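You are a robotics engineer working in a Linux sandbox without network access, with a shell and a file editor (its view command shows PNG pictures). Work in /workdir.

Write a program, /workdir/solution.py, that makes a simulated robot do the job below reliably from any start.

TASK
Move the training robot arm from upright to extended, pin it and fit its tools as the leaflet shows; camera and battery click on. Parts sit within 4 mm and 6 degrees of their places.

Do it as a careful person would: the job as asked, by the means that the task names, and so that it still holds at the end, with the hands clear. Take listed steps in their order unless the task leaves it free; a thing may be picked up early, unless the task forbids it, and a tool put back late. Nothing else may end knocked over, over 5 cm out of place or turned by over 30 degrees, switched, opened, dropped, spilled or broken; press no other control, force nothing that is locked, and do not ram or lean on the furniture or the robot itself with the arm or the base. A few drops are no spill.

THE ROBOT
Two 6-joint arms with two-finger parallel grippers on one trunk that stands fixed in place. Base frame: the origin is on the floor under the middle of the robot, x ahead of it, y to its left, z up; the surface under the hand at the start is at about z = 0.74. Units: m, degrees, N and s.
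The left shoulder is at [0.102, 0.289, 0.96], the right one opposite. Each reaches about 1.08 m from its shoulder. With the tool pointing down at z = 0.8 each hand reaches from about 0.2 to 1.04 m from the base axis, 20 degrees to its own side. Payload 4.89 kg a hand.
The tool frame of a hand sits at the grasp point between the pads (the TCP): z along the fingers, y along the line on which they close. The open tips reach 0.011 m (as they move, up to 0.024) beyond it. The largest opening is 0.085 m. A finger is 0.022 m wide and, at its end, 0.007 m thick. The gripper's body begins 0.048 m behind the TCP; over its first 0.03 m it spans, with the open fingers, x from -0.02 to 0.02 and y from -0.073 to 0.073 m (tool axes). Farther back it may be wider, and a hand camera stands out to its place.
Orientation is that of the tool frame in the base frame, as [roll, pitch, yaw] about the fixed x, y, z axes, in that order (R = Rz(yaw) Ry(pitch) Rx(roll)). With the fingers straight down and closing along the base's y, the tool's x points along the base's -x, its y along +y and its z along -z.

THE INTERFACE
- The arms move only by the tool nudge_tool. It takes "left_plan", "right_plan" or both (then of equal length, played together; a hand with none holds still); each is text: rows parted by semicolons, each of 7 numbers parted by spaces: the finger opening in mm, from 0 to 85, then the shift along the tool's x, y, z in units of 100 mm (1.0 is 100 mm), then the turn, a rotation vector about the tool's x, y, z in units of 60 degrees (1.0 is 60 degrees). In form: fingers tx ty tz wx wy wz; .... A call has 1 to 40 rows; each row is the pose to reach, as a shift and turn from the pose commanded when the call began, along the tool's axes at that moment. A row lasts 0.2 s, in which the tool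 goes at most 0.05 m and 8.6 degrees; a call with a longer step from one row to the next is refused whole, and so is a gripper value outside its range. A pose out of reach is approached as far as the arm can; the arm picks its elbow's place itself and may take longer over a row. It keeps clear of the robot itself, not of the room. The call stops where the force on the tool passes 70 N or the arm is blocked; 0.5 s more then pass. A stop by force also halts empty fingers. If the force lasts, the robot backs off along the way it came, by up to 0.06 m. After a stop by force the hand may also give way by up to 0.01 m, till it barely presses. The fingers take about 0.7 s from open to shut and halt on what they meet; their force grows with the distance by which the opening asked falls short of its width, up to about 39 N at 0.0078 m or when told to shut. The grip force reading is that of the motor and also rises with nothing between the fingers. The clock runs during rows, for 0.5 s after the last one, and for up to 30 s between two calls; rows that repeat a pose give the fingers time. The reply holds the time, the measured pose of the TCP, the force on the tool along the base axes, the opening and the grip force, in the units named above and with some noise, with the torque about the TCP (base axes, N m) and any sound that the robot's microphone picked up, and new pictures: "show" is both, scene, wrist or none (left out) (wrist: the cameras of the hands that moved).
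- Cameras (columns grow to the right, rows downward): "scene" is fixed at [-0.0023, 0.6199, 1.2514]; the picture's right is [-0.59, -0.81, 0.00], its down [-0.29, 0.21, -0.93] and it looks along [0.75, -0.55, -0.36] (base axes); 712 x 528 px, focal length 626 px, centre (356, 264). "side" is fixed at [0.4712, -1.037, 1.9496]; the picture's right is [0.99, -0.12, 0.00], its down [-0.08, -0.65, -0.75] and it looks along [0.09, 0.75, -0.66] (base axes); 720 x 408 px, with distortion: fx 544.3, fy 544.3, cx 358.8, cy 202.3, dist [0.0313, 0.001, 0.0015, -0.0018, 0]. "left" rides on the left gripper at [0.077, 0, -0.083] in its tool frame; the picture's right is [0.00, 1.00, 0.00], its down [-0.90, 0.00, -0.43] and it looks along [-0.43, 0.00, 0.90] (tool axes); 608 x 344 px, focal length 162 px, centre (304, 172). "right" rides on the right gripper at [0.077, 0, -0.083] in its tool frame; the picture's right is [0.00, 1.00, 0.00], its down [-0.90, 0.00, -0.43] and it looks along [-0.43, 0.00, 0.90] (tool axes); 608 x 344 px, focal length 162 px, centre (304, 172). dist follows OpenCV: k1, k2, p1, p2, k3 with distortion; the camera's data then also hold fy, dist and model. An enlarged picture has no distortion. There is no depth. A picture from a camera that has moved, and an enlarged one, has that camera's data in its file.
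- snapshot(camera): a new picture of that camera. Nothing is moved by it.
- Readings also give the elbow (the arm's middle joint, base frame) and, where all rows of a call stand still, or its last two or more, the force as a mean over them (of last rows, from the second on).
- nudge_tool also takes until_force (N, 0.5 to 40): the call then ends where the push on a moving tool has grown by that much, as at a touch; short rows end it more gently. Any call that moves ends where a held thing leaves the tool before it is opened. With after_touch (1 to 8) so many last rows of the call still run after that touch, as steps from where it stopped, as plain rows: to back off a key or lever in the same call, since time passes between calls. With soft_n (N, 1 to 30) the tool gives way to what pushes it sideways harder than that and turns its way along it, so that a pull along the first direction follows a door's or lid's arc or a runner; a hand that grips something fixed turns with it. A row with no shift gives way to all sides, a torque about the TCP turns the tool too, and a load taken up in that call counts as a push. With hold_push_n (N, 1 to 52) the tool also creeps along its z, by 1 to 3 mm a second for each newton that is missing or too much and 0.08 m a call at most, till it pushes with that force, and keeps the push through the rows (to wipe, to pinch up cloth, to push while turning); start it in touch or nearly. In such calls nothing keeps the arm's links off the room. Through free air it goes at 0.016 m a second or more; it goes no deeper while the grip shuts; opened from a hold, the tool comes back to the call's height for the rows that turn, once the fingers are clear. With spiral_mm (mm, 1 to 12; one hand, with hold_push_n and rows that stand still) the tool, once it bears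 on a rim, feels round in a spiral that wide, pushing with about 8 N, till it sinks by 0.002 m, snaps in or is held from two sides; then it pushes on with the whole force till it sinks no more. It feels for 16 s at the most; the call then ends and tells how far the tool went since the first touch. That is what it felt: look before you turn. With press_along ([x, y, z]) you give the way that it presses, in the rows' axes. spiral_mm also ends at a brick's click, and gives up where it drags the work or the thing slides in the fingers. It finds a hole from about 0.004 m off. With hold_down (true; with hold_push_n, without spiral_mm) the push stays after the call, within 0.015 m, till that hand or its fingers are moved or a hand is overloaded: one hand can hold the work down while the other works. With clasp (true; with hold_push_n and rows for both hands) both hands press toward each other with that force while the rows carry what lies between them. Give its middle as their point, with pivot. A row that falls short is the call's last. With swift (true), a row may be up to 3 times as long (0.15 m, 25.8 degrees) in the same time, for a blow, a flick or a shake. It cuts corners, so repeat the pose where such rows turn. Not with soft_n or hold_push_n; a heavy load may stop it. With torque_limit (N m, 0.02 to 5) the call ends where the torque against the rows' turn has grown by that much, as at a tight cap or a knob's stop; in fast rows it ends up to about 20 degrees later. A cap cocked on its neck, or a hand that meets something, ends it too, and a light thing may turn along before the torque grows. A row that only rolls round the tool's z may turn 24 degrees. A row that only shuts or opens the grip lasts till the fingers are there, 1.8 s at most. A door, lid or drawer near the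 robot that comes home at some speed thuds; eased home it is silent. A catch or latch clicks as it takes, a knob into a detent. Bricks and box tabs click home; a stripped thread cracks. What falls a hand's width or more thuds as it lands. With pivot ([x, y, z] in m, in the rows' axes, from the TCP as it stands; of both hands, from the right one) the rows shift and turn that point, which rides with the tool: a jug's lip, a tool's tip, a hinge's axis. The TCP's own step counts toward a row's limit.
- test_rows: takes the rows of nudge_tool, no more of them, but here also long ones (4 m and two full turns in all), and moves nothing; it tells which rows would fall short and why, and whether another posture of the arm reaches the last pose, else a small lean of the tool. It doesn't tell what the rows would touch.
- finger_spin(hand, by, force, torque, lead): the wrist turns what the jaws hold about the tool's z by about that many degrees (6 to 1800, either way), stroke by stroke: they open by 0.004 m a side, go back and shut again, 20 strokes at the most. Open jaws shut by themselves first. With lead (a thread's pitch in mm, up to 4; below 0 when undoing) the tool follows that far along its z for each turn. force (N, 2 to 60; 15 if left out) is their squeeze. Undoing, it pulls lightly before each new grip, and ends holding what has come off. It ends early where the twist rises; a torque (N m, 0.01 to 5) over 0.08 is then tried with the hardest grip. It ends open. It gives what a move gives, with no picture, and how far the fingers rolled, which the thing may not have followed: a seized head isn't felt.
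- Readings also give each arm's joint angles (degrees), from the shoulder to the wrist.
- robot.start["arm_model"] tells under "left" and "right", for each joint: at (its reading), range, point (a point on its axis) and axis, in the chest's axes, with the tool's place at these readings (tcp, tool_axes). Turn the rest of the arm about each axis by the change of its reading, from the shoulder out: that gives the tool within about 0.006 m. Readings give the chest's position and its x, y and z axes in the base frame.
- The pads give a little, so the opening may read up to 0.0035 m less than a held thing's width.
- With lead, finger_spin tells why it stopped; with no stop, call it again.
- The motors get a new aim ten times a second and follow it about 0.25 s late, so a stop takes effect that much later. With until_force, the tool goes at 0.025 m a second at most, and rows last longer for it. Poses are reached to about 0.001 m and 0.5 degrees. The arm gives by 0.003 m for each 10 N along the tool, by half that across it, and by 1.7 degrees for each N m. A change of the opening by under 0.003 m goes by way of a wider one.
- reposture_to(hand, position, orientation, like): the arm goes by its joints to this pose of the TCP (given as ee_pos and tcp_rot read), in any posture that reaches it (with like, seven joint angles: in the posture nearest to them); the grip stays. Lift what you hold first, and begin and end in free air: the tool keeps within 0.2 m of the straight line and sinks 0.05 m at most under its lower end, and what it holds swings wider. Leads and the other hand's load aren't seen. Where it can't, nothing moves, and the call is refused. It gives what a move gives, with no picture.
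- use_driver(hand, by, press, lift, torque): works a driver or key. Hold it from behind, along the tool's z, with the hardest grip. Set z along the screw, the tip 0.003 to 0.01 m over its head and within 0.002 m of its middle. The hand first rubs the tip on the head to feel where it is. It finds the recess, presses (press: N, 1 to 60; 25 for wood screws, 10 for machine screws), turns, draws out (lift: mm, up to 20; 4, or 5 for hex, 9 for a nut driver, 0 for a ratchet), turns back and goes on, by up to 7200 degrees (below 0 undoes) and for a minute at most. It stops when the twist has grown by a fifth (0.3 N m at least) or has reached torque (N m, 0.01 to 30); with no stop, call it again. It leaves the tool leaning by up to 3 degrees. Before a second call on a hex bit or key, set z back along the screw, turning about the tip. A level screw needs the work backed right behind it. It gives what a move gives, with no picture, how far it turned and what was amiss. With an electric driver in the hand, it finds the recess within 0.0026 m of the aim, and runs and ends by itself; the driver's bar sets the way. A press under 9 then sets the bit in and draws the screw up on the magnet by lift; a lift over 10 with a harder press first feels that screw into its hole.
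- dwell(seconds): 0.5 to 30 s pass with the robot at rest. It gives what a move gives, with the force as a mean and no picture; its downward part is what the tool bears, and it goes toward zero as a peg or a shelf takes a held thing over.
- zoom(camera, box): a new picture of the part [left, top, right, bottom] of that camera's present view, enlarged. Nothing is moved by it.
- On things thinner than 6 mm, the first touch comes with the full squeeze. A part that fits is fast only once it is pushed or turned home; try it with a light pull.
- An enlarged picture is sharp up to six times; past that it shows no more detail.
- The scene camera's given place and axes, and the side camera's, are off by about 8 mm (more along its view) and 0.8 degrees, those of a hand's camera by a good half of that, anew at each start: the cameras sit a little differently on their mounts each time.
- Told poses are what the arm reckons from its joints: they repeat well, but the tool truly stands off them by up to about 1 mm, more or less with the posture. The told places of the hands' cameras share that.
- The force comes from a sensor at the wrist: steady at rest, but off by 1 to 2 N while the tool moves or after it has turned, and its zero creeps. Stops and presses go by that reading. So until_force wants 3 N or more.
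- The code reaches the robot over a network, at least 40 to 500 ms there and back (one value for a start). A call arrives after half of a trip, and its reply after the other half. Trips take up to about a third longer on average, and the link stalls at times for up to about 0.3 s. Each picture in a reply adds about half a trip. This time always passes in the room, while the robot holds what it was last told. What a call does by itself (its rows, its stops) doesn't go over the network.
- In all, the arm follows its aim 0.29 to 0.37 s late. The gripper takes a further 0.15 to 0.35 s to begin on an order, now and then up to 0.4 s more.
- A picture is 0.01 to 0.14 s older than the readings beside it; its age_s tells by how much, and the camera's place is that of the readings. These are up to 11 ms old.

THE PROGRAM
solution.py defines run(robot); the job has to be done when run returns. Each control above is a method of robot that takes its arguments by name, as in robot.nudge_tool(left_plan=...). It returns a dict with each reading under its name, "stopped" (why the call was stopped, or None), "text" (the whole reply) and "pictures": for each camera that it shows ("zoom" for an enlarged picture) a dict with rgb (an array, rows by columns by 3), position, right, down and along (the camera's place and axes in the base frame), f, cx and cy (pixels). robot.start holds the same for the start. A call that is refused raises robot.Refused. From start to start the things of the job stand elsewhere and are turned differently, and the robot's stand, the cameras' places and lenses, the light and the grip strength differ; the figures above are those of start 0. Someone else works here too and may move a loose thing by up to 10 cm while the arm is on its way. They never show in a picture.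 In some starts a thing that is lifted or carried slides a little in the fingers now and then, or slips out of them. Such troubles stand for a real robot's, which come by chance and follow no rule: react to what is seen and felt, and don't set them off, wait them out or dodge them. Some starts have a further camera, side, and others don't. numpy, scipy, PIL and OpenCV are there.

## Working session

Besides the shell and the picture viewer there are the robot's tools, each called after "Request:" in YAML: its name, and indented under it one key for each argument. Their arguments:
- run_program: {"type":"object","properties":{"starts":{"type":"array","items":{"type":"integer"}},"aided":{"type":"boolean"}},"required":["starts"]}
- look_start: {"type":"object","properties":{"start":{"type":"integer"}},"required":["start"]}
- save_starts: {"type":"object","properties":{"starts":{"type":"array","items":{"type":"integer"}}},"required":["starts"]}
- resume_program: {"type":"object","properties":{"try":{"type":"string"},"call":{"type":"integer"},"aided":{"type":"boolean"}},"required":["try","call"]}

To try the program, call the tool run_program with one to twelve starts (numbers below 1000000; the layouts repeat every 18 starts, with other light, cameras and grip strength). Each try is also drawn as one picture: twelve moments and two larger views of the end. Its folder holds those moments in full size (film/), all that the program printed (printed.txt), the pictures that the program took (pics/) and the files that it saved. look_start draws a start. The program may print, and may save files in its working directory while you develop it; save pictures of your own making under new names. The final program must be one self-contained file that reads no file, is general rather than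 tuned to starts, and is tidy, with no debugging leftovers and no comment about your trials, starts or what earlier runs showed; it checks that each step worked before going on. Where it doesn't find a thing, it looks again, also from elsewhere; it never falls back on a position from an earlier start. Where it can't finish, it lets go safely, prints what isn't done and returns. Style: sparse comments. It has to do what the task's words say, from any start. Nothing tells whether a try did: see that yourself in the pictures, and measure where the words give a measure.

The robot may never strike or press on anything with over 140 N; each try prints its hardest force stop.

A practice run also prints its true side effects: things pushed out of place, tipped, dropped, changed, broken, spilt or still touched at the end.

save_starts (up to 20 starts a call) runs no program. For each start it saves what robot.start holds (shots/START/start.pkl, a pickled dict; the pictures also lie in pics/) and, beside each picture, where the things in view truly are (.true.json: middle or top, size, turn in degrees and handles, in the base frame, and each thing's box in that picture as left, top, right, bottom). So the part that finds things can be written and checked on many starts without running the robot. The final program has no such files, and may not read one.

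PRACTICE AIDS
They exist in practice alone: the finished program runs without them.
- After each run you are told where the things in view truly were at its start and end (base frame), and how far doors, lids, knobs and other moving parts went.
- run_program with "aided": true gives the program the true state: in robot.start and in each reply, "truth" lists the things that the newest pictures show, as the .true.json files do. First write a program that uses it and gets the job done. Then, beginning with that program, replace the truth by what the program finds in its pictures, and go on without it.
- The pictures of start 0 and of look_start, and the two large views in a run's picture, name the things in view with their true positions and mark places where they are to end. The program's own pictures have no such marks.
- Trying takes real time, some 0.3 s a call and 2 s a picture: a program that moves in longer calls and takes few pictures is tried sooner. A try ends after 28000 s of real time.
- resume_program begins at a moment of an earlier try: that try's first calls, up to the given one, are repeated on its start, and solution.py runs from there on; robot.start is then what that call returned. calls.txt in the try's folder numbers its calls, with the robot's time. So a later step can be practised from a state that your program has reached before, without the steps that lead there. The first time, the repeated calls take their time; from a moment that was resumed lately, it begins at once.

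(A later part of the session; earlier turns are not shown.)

View /workdir/runs/025_start11810/film.png

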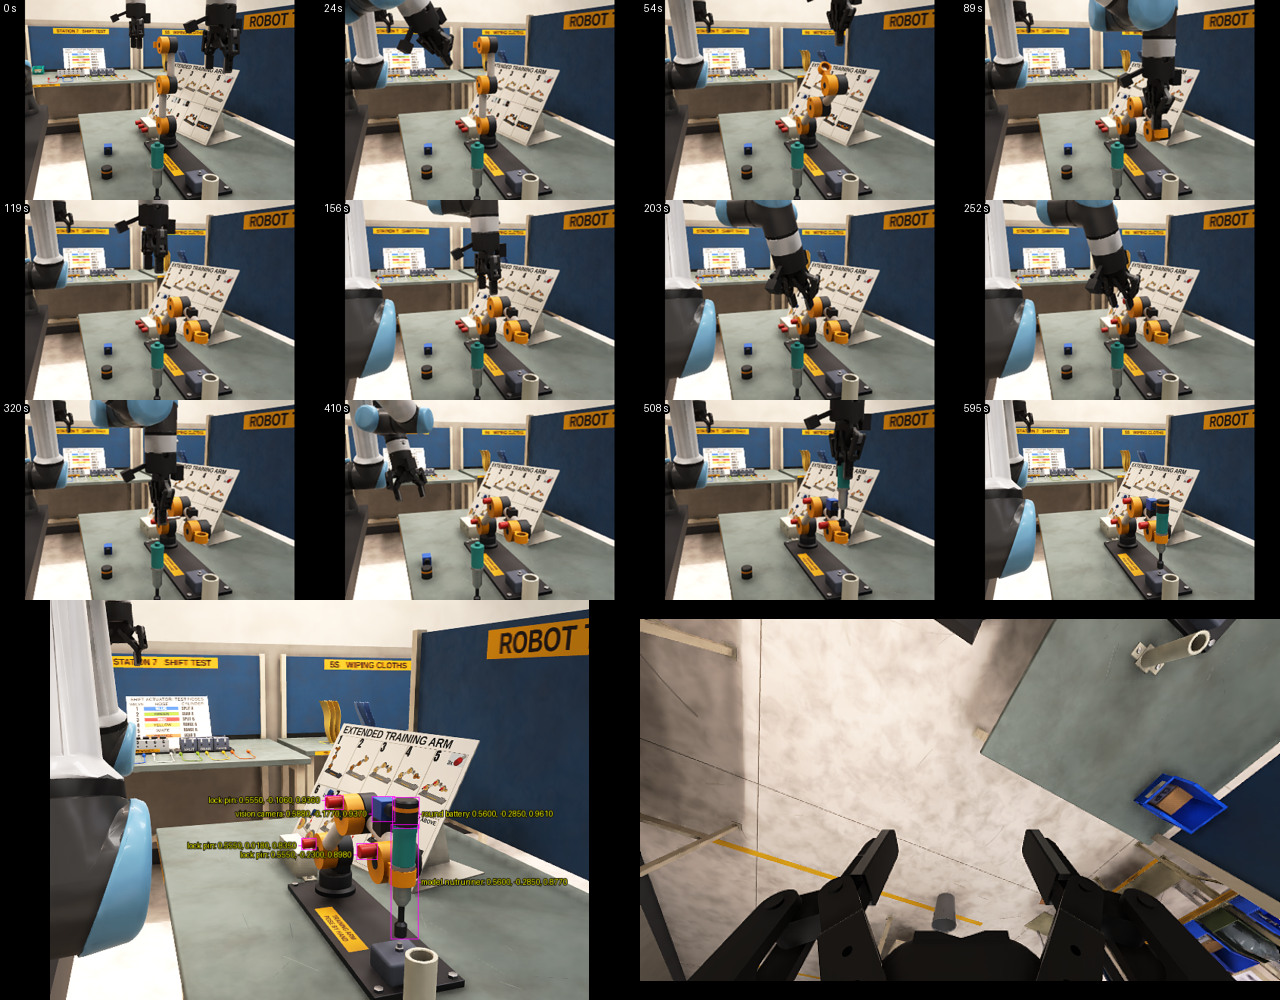

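```bash
cd /workdir; cmp solution.py runs/025_start11810/solution.py && echo same; grep -c "" solution.py; grep -H "Trying\|Stopped\|clear" runs/02[345]_*/printed.txt
```

```text
same
1641
runs/023_start67/printed.txt:Trying again: the battery slipped out of the fingers.
runs/023_start68/printed.txt:Trying again: the camera isn't where it was.
runs/024_start70/printed.txt:Trying again: the battery slipped out of the fingers.
runs/024_start71/printed.txt:Trying again: the battery isn't where it was.
runs/024_start78/printed.txt:Trying again: the camera isn't where it was.
runs/025_start11810/printed.txt:Trying again: the camera isn't where it was.
```

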